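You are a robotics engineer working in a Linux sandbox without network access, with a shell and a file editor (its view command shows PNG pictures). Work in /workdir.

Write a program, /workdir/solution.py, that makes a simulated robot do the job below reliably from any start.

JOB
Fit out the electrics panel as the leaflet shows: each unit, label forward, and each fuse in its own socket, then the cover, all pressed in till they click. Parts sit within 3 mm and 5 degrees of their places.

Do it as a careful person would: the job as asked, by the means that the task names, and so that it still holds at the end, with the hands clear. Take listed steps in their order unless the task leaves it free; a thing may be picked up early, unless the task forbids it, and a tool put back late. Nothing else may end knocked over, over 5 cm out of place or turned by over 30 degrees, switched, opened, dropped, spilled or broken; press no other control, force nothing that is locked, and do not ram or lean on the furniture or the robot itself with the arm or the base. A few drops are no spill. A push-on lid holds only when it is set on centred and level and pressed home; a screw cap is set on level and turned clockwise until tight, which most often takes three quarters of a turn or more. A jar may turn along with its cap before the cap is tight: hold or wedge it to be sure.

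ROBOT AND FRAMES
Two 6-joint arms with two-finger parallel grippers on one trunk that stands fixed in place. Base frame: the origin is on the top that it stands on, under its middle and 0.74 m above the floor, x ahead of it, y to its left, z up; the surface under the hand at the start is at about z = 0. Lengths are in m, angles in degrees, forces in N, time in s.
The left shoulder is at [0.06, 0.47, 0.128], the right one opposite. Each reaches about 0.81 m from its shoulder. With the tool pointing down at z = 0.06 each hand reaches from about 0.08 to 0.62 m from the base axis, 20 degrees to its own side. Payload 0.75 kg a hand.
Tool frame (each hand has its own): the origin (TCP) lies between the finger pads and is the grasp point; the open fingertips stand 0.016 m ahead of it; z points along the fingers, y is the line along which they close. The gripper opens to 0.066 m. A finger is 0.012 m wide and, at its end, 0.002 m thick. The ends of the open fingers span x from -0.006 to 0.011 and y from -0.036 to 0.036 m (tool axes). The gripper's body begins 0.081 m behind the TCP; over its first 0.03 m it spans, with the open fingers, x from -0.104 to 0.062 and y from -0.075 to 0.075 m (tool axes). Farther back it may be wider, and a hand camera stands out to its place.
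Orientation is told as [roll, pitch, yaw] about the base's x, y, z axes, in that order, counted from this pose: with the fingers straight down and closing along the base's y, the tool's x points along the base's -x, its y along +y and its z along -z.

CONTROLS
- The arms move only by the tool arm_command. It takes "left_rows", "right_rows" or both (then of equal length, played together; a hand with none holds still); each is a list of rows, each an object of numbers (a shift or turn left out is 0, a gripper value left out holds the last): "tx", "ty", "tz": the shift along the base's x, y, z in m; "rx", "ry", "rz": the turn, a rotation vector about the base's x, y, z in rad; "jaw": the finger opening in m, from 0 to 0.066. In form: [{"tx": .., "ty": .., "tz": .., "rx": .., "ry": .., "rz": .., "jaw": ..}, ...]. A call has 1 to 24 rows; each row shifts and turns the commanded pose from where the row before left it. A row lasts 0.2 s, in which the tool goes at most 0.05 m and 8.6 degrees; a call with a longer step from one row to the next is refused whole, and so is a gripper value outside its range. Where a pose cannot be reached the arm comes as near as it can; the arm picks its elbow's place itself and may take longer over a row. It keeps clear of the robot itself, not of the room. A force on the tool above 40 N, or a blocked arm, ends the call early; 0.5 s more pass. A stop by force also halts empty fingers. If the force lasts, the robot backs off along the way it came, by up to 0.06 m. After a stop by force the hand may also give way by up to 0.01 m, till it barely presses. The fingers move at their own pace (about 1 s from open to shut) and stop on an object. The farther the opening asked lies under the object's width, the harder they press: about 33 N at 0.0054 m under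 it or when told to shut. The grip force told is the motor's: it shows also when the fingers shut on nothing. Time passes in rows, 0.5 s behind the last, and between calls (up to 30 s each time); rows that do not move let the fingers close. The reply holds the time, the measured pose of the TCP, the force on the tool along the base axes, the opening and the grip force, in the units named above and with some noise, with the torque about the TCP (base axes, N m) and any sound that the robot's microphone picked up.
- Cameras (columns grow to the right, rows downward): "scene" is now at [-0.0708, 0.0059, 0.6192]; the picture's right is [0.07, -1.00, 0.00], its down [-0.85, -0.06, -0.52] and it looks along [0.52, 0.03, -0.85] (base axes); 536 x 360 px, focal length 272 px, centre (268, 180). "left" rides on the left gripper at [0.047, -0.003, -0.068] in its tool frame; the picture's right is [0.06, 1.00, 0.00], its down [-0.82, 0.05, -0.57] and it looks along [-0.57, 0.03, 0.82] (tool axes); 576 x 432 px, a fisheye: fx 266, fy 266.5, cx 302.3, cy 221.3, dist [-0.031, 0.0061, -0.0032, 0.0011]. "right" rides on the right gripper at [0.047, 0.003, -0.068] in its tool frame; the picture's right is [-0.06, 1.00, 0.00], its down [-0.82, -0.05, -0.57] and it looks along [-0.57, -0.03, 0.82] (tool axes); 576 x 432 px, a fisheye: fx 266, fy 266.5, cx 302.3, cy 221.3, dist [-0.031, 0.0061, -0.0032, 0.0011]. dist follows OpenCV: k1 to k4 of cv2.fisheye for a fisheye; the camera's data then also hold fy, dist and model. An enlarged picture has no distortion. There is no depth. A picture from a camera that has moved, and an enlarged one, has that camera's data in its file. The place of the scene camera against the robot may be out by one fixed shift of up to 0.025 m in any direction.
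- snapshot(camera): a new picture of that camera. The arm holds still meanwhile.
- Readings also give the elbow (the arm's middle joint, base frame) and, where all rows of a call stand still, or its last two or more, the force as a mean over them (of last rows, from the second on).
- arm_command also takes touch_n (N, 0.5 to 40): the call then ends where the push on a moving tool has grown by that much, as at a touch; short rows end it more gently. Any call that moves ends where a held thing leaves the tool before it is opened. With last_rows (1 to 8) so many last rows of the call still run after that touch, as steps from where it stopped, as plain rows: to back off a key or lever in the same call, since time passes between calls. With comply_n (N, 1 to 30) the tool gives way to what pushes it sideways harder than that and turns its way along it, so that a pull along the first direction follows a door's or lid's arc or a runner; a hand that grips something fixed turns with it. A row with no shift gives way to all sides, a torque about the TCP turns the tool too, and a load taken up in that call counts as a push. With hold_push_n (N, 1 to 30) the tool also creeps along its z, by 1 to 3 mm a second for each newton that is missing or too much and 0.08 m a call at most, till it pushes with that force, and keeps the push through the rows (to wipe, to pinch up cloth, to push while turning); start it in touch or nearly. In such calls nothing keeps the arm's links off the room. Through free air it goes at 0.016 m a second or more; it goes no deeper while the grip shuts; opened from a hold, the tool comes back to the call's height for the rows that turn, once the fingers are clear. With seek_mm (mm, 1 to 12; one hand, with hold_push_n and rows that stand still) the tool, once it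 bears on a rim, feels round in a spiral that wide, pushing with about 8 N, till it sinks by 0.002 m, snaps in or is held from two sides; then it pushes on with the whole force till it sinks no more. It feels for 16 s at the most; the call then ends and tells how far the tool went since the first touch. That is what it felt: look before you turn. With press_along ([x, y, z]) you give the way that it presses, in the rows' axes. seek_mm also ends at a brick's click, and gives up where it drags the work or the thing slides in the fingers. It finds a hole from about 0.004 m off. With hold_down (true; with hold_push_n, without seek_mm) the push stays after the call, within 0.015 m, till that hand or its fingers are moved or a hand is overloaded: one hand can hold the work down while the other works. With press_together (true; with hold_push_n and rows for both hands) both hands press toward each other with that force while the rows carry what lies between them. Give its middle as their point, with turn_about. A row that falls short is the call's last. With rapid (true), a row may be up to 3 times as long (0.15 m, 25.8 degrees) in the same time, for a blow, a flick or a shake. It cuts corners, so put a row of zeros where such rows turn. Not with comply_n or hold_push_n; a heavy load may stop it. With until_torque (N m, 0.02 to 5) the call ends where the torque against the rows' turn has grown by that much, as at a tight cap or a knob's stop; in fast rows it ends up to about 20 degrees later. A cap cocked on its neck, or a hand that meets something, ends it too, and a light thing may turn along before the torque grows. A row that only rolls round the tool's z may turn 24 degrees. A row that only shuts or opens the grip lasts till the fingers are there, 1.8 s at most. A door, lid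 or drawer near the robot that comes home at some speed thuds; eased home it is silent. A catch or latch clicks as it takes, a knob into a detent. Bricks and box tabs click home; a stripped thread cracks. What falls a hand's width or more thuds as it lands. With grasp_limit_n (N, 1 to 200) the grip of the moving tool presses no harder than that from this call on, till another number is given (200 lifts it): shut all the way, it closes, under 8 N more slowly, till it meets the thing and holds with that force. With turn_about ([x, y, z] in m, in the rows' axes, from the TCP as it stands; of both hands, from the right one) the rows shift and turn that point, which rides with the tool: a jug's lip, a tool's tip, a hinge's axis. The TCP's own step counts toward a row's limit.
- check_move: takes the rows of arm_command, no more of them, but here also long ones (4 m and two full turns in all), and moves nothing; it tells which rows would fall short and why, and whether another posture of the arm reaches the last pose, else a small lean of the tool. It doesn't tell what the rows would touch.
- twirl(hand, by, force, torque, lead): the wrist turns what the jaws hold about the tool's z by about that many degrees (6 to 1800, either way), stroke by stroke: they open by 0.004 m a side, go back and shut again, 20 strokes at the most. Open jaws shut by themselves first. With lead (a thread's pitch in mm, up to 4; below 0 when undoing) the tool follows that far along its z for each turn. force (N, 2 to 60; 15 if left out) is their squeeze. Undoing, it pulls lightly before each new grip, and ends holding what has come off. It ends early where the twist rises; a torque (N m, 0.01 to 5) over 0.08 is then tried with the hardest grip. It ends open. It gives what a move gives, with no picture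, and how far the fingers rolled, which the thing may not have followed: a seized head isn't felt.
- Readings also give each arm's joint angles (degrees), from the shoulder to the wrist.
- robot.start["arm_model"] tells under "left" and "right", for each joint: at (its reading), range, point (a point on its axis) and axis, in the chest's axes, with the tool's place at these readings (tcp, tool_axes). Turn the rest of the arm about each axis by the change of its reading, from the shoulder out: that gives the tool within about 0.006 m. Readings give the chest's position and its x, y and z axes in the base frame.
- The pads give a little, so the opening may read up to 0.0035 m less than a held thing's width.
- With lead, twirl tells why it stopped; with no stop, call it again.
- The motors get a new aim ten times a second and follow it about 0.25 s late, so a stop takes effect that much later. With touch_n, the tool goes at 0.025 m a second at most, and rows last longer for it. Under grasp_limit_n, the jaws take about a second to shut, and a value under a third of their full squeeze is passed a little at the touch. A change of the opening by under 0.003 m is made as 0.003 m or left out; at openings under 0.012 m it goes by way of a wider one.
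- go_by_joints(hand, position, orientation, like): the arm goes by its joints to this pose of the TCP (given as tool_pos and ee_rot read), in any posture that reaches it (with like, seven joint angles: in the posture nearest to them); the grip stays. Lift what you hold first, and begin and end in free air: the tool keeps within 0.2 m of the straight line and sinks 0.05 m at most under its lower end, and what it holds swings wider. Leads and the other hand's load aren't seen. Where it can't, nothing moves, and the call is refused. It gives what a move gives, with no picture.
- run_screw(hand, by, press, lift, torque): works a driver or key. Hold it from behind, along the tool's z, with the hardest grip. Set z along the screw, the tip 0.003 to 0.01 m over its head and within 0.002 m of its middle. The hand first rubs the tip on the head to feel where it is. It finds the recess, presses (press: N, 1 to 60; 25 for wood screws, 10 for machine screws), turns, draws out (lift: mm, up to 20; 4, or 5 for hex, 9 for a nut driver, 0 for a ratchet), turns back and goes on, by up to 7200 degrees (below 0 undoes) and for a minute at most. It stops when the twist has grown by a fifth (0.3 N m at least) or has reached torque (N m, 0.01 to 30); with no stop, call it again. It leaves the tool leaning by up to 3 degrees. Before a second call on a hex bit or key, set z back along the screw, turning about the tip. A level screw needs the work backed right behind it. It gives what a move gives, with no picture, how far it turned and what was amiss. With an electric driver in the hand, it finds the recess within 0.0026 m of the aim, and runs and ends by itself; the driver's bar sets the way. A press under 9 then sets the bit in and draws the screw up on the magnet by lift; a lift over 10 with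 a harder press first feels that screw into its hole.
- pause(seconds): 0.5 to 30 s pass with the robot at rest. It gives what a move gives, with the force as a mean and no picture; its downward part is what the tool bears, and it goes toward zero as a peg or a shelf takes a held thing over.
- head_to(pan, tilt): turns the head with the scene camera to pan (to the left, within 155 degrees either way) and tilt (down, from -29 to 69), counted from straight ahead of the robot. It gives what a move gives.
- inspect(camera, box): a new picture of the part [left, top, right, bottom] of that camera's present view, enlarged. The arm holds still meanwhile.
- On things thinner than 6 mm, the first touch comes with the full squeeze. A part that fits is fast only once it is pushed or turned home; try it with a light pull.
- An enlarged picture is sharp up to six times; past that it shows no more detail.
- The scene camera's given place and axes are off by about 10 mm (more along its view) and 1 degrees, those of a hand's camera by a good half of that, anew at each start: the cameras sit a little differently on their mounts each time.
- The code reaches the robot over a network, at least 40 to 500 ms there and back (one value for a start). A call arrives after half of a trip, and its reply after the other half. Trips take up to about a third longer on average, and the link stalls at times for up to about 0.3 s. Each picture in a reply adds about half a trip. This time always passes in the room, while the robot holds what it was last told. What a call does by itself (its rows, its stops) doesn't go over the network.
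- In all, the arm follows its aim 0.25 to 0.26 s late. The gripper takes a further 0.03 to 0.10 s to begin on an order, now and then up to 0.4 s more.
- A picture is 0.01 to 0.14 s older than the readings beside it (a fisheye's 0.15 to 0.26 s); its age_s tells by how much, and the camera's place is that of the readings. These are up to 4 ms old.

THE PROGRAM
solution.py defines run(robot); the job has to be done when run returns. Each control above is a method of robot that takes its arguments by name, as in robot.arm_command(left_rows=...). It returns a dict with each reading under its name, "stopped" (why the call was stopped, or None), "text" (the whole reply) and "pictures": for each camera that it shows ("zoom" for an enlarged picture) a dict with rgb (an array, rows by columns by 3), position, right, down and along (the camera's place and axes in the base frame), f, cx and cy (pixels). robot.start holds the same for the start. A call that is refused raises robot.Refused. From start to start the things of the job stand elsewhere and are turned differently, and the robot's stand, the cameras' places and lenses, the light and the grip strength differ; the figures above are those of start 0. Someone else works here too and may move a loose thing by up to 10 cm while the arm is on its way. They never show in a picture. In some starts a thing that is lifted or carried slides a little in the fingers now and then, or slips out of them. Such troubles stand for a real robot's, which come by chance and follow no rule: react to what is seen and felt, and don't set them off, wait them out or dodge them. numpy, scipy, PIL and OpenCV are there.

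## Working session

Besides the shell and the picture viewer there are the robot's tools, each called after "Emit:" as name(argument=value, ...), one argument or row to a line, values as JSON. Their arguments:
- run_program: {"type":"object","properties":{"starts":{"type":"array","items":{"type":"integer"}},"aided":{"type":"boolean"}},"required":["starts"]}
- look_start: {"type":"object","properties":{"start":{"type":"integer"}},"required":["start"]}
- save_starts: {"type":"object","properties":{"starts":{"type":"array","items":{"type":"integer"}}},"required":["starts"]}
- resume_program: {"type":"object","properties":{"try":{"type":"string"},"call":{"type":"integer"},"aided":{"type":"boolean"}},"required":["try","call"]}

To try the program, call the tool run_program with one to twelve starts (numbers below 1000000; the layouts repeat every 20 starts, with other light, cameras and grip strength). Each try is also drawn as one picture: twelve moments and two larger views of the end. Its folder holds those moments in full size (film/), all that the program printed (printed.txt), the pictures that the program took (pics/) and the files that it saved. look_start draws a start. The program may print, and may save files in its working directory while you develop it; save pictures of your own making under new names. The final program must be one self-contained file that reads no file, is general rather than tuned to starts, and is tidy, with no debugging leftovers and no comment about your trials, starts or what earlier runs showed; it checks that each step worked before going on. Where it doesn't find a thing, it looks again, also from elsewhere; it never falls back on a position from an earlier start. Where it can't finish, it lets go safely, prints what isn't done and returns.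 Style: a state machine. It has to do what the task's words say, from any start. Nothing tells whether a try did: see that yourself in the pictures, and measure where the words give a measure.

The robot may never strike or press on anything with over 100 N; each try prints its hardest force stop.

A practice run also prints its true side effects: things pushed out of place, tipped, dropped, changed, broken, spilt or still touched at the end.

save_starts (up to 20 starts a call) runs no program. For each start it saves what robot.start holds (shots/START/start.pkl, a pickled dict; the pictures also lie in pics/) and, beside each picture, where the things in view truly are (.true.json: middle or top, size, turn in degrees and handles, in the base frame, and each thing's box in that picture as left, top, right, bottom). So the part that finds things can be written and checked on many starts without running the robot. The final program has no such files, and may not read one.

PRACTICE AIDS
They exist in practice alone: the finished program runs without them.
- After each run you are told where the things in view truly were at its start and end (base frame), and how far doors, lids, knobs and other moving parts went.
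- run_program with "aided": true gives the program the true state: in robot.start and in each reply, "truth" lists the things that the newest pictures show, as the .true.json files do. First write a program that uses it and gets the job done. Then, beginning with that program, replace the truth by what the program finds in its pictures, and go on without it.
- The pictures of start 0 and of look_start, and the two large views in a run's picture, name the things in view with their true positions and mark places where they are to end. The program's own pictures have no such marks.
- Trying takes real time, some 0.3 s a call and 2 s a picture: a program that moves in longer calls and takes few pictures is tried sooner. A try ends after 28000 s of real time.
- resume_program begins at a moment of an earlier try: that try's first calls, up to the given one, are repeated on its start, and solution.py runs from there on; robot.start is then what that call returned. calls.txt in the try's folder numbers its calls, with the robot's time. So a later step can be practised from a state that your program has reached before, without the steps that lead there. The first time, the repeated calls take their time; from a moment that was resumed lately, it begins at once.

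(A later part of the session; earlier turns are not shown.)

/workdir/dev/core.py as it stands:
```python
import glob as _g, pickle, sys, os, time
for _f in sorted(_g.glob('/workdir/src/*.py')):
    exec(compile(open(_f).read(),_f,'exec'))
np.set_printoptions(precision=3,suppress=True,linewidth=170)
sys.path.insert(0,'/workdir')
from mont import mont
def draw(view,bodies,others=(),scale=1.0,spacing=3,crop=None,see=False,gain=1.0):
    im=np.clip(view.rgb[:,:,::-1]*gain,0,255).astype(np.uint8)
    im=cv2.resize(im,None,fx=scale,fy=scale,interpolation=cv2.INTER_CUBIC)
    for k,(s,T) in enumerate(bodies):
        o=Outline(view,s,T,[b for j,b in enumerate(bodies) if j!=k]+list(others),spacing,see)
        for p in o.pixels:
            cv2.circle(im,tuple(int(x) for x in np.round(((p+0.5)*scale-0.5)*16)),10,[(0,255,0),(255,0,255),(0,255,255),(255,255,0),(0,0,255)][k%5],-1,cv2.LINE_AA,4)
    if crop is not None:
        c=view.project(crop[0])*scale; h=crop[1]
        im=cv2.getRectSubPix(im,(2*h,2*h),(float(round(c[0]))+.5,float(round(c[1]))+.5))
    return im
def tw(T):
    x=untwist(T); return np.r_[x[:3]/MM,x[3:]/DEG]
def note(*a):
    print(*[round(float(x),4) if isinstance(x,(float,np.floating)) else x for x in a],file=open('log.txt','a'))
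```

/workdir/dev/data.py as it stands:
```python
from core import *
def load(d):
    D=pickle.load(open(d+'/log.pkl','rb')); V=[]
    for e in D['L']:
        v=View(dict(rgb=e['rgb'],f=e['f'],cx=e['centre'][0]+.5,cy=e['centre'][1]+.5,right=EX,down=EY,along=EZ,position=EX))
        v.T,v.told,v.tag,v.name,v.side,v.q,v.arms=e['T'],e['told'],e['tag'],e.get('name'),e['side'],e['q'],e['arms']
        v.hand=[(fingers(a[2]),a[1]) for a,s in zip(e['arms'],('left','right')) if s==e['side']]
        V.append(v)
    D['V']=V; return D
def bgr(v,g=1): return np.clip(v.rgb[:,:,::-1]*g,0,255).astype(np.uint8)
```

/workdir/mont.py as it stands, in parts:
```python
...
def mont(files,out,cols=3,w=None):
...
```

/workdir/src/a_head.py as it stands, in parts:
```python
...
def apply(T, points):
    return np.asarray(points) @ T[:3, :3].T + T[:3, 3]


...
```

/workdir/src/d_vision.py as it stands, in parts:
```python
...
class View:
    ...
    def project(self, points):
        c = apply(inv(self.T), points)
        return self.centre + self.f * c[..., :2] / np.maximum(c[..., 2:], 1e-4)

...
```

View /workdir/tmp/h_ignition_unit.png

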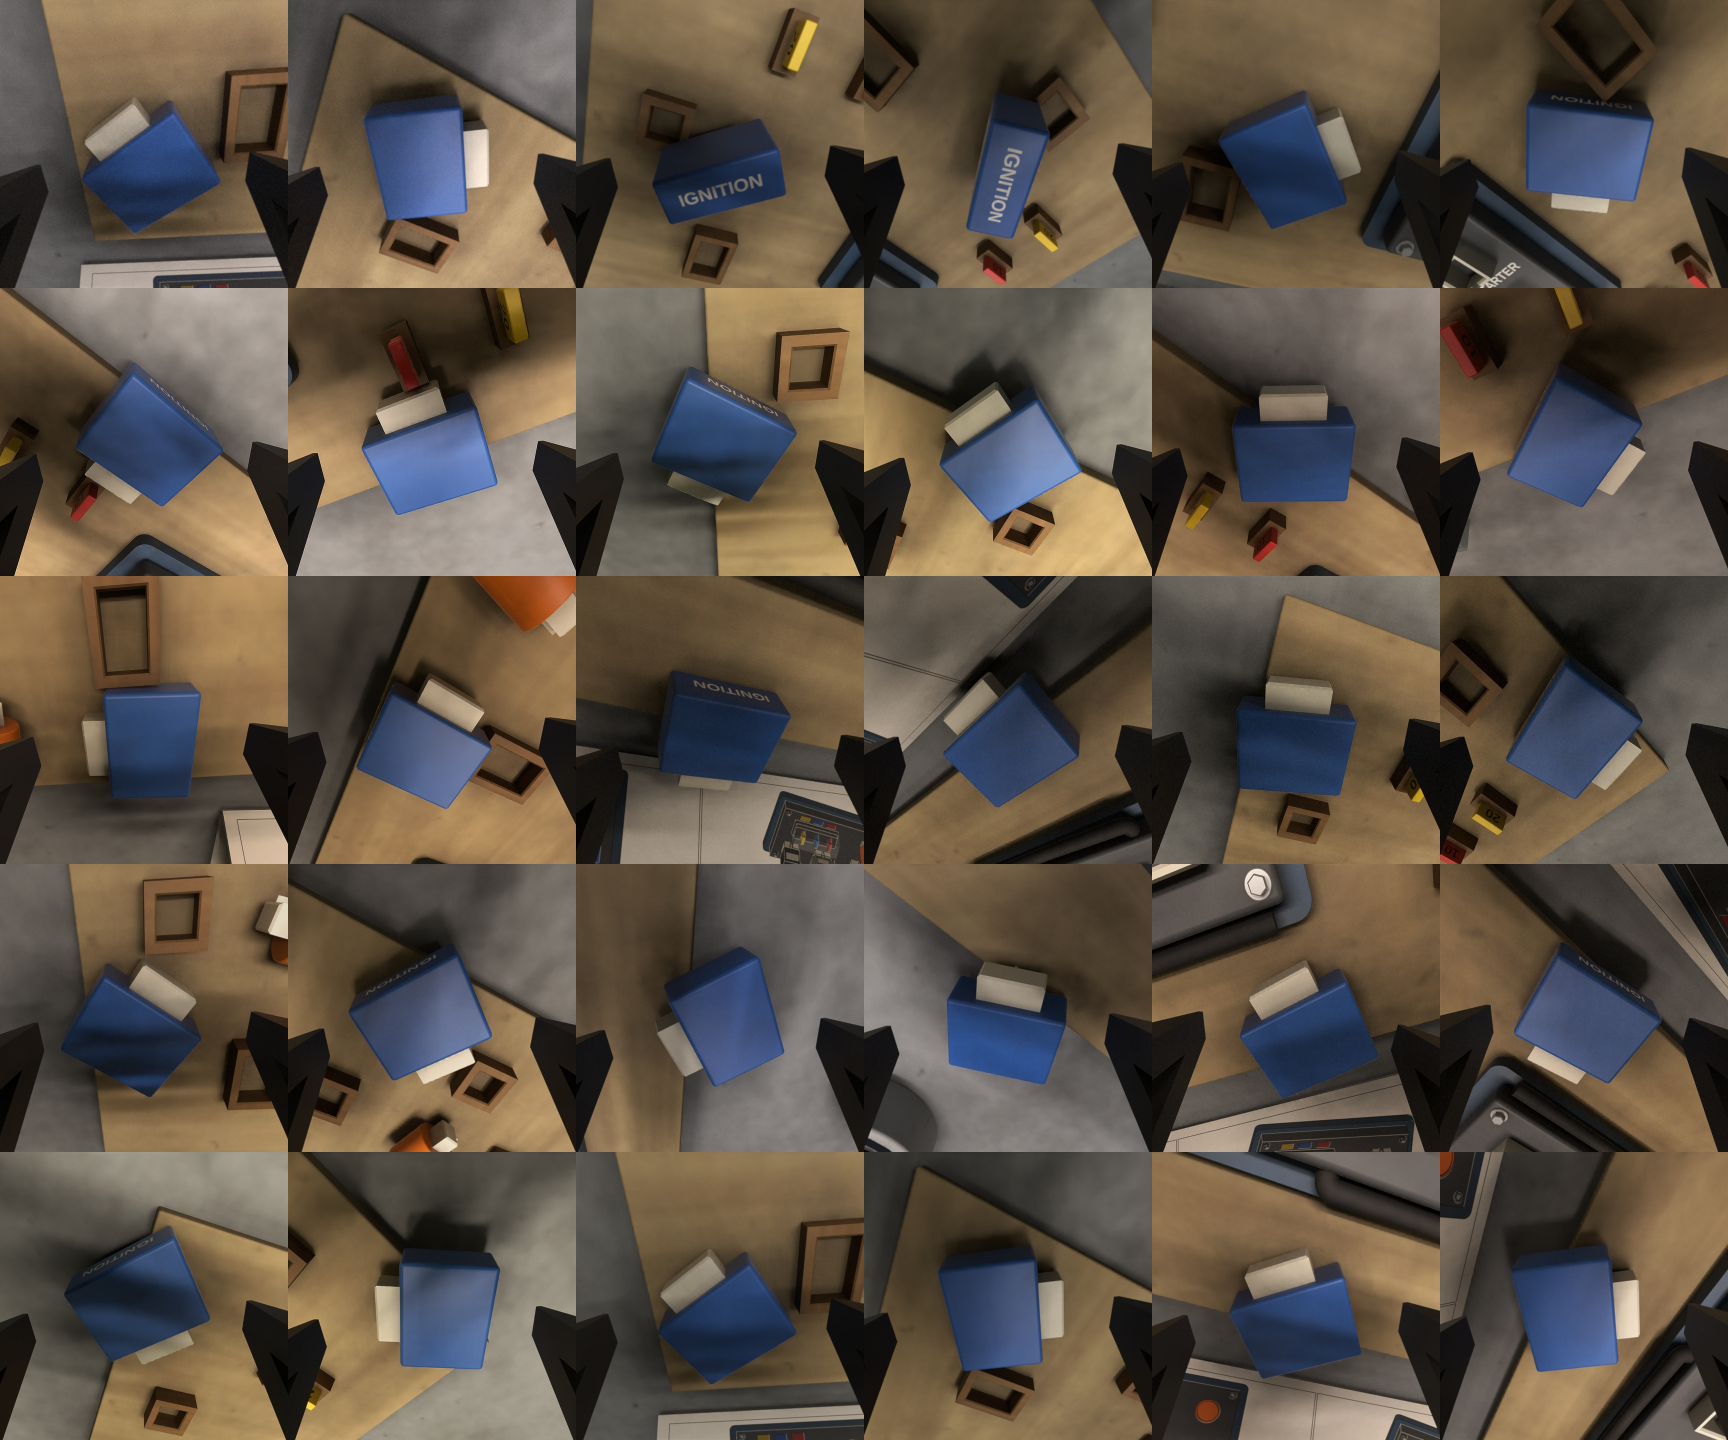

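View /workdir/tmp/h_voltage_regulator.png

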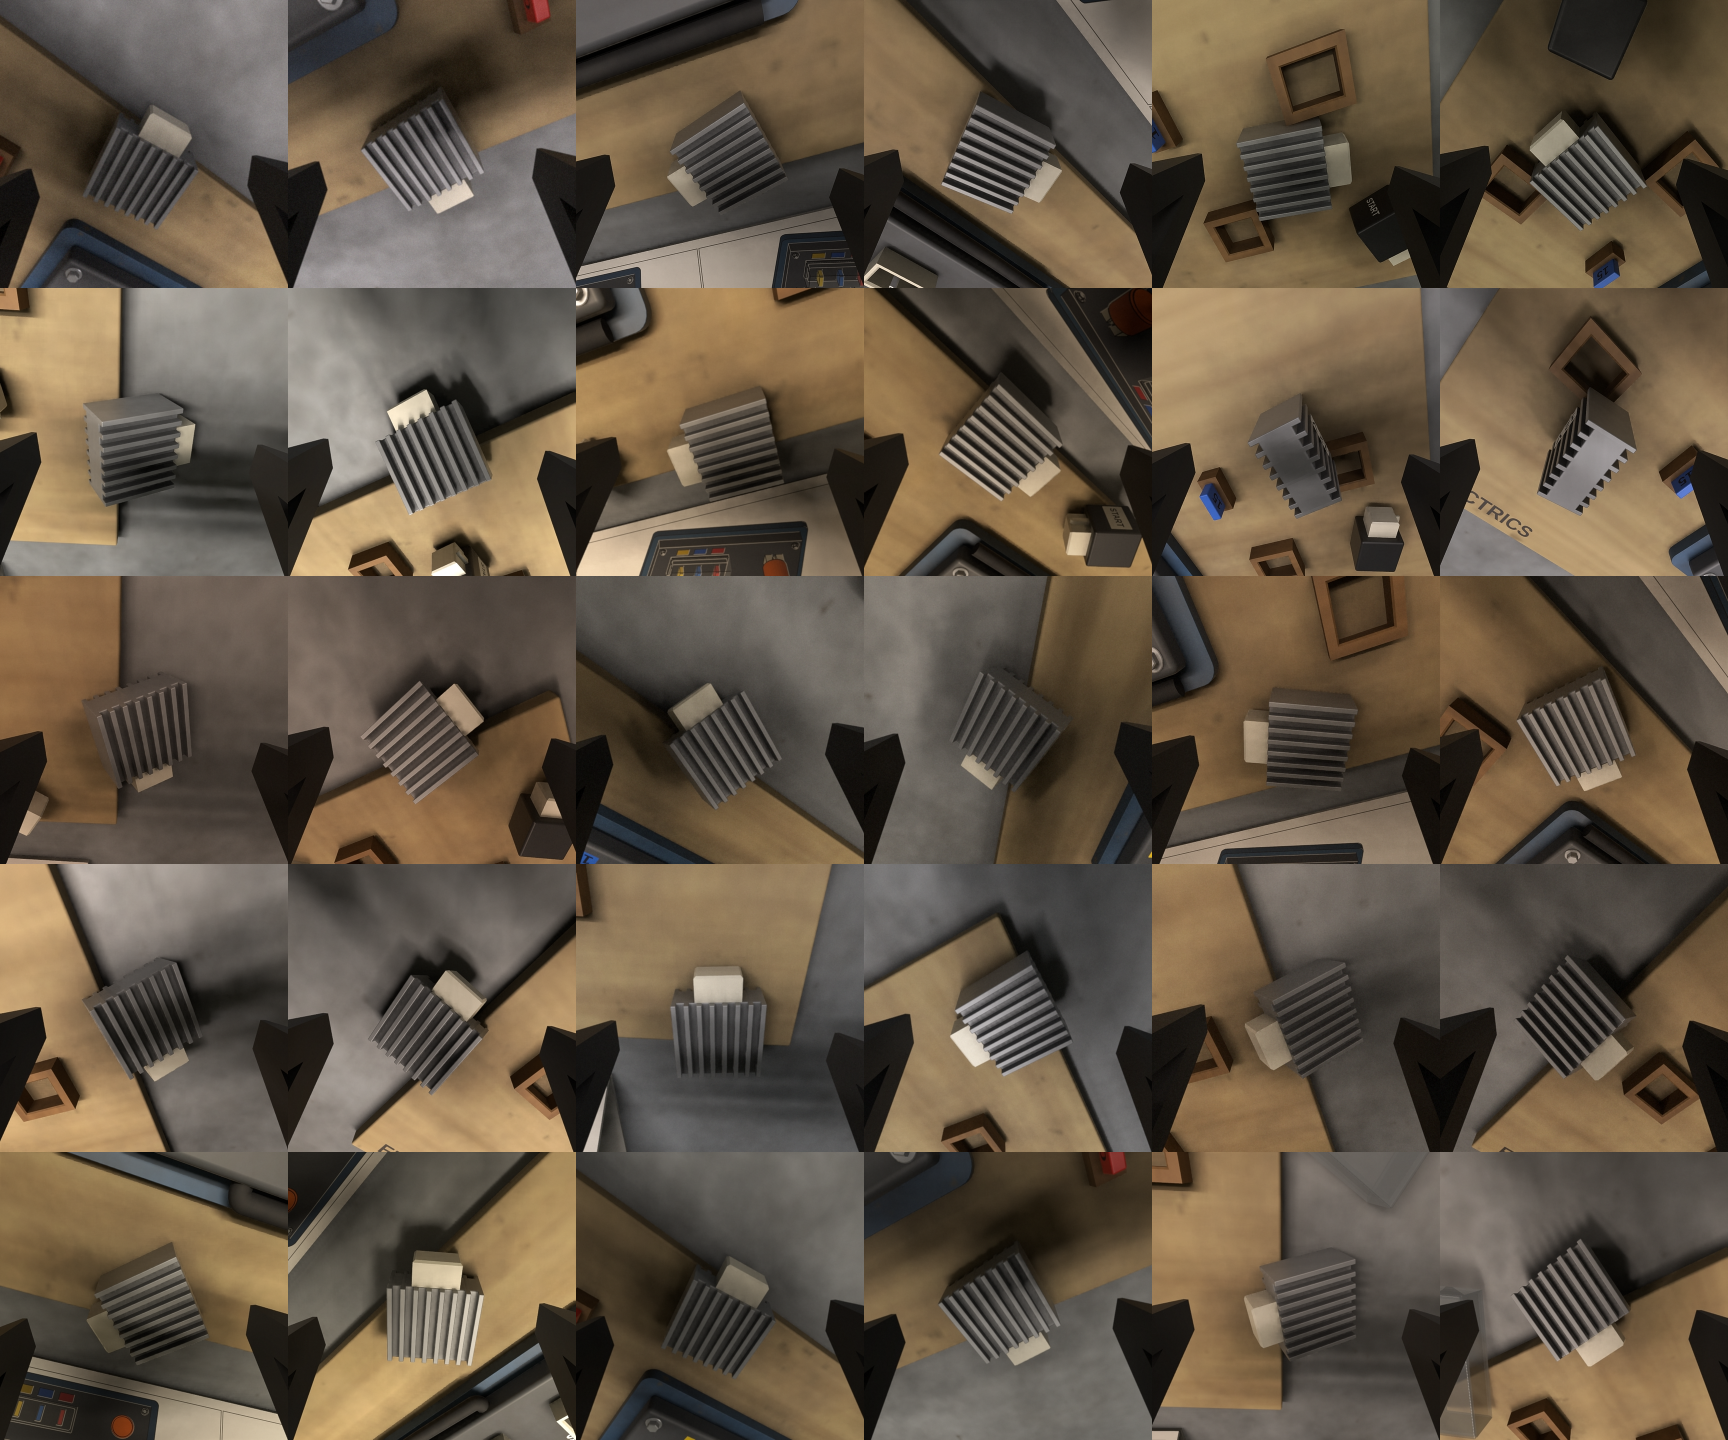

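View /workdir/tmp/h_starter_relay.png

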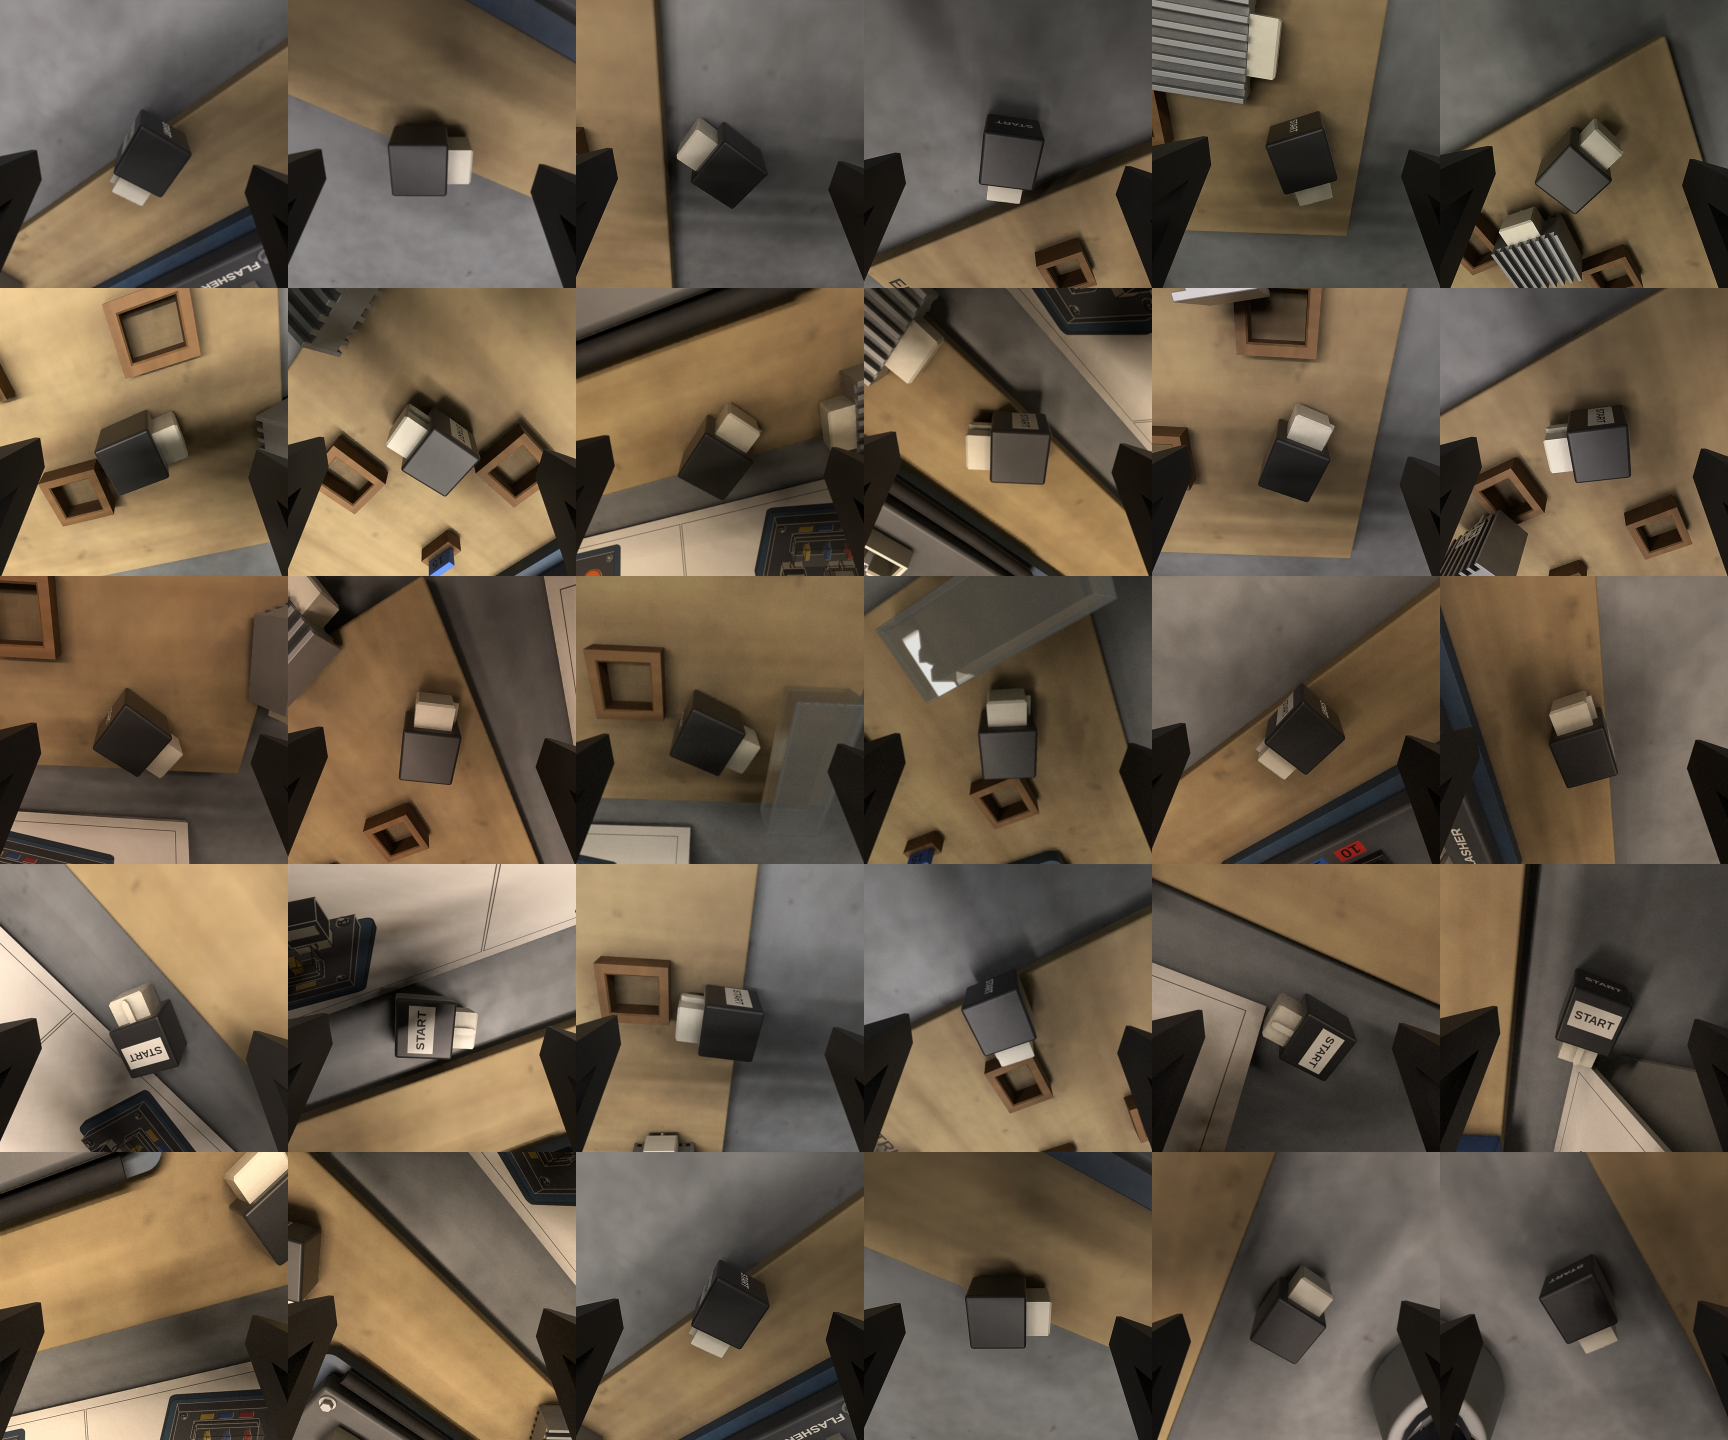

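View /workdir/tmp/h_flasher_relay.png

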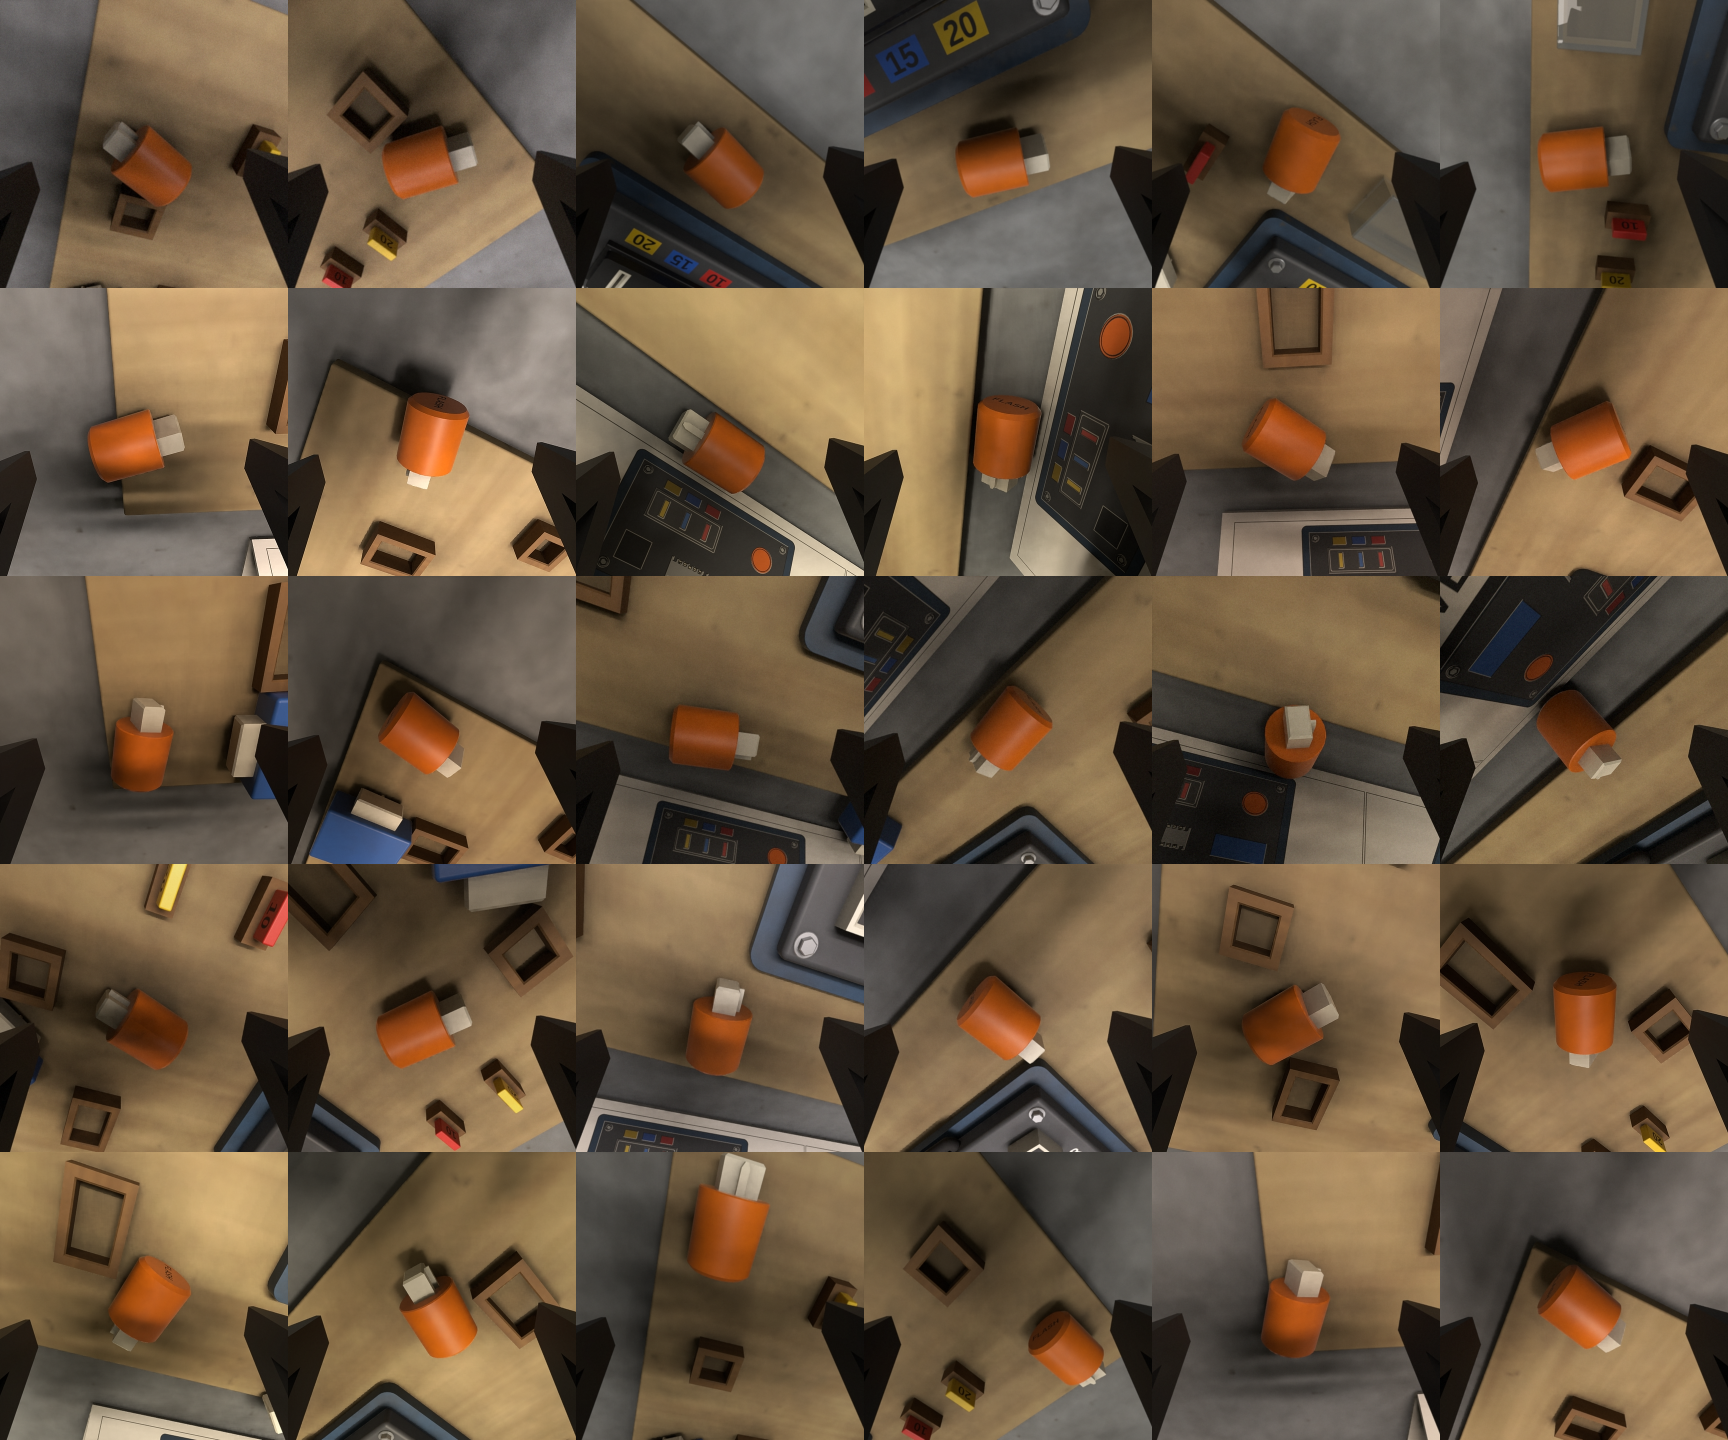

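View /workdir/tmp/h_fuse_cover.png

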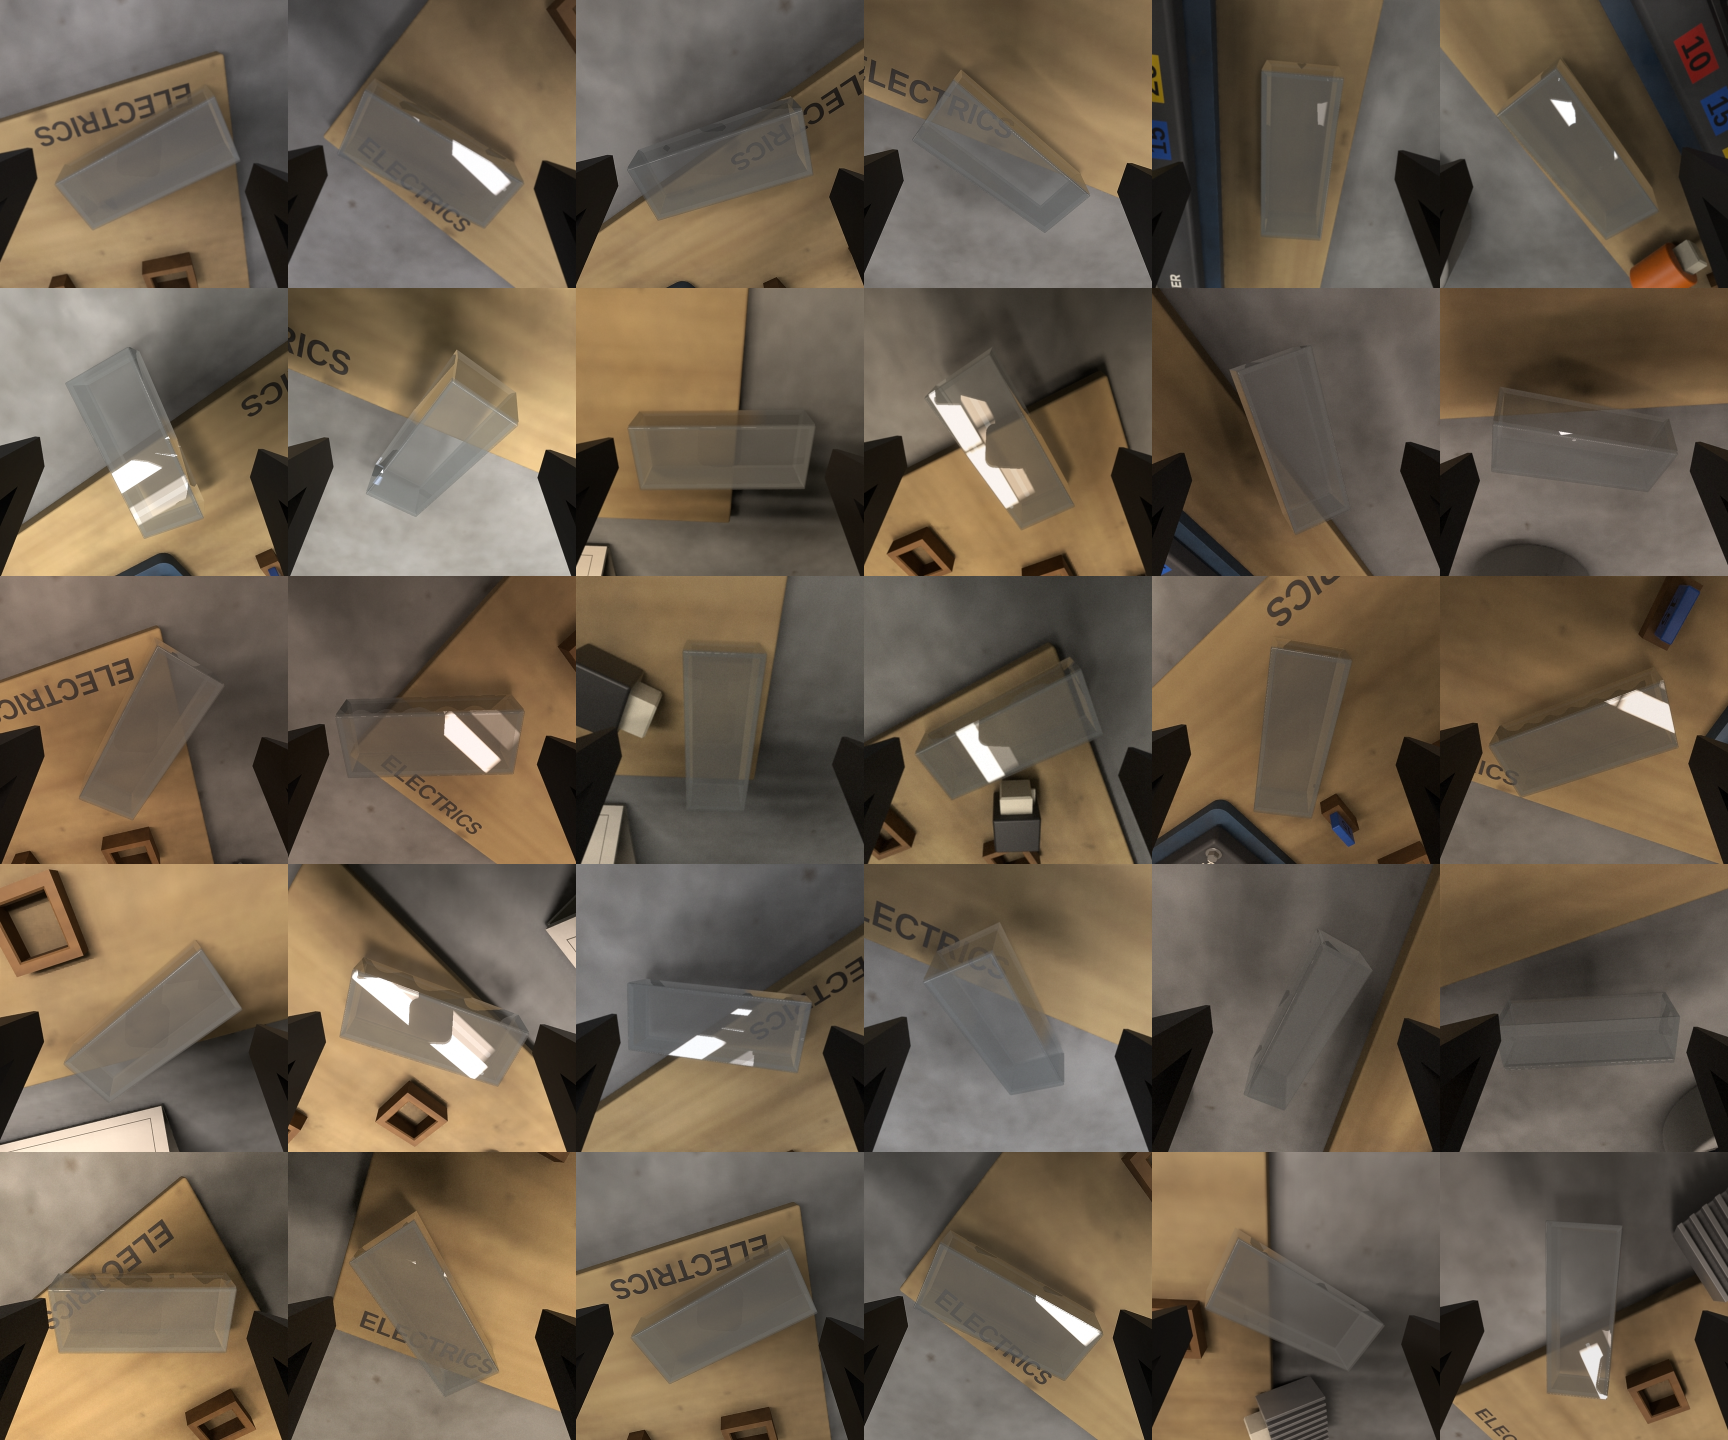

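```bash
cd /workdir && cat > dev/t9.py <<'E'
from data import *
def crop(run,name,k,s=1.0,half=150,g=1.3):
    D=load('/workdir/runs/'+run); v=[v for v in D['V'] if v.tag=='hzoom' and v.name.startswith(name)][k]
    p=apply(D['W'],D['truth'][v.name]['centre']); c=v.project(p)
    return cv2.resize(cv2.getRectSubPix(bgr(v,g),(2*half,2*half),(float(c[0]),float(c[1]))),(450,450),interpolation=cv2.INTER_CUBIC)
mont([crop('012_start109','start',0,half=110),crop('012_start109','start',1,half=110),crop('013_start117','start',0,half=110),crop('013_start116','flash',0,half=110),
crop('012_start105','volt',0),crop('012_start105','volt',1),crop('012_start111','fuse',0,half=220,g=1.8),crop('012_start111','fuse',1,half=220,g=1.8),
crop('012_start105','red',0,half=60),crop('012_start105','red',1,half=60),crop('012_start103','blue',0,half=60),crop('012_start103','blue',1,half=60)],'/workdir/tmp/a.png',4)
E
cd dev && python t9.py
```

```text
(no output)
```

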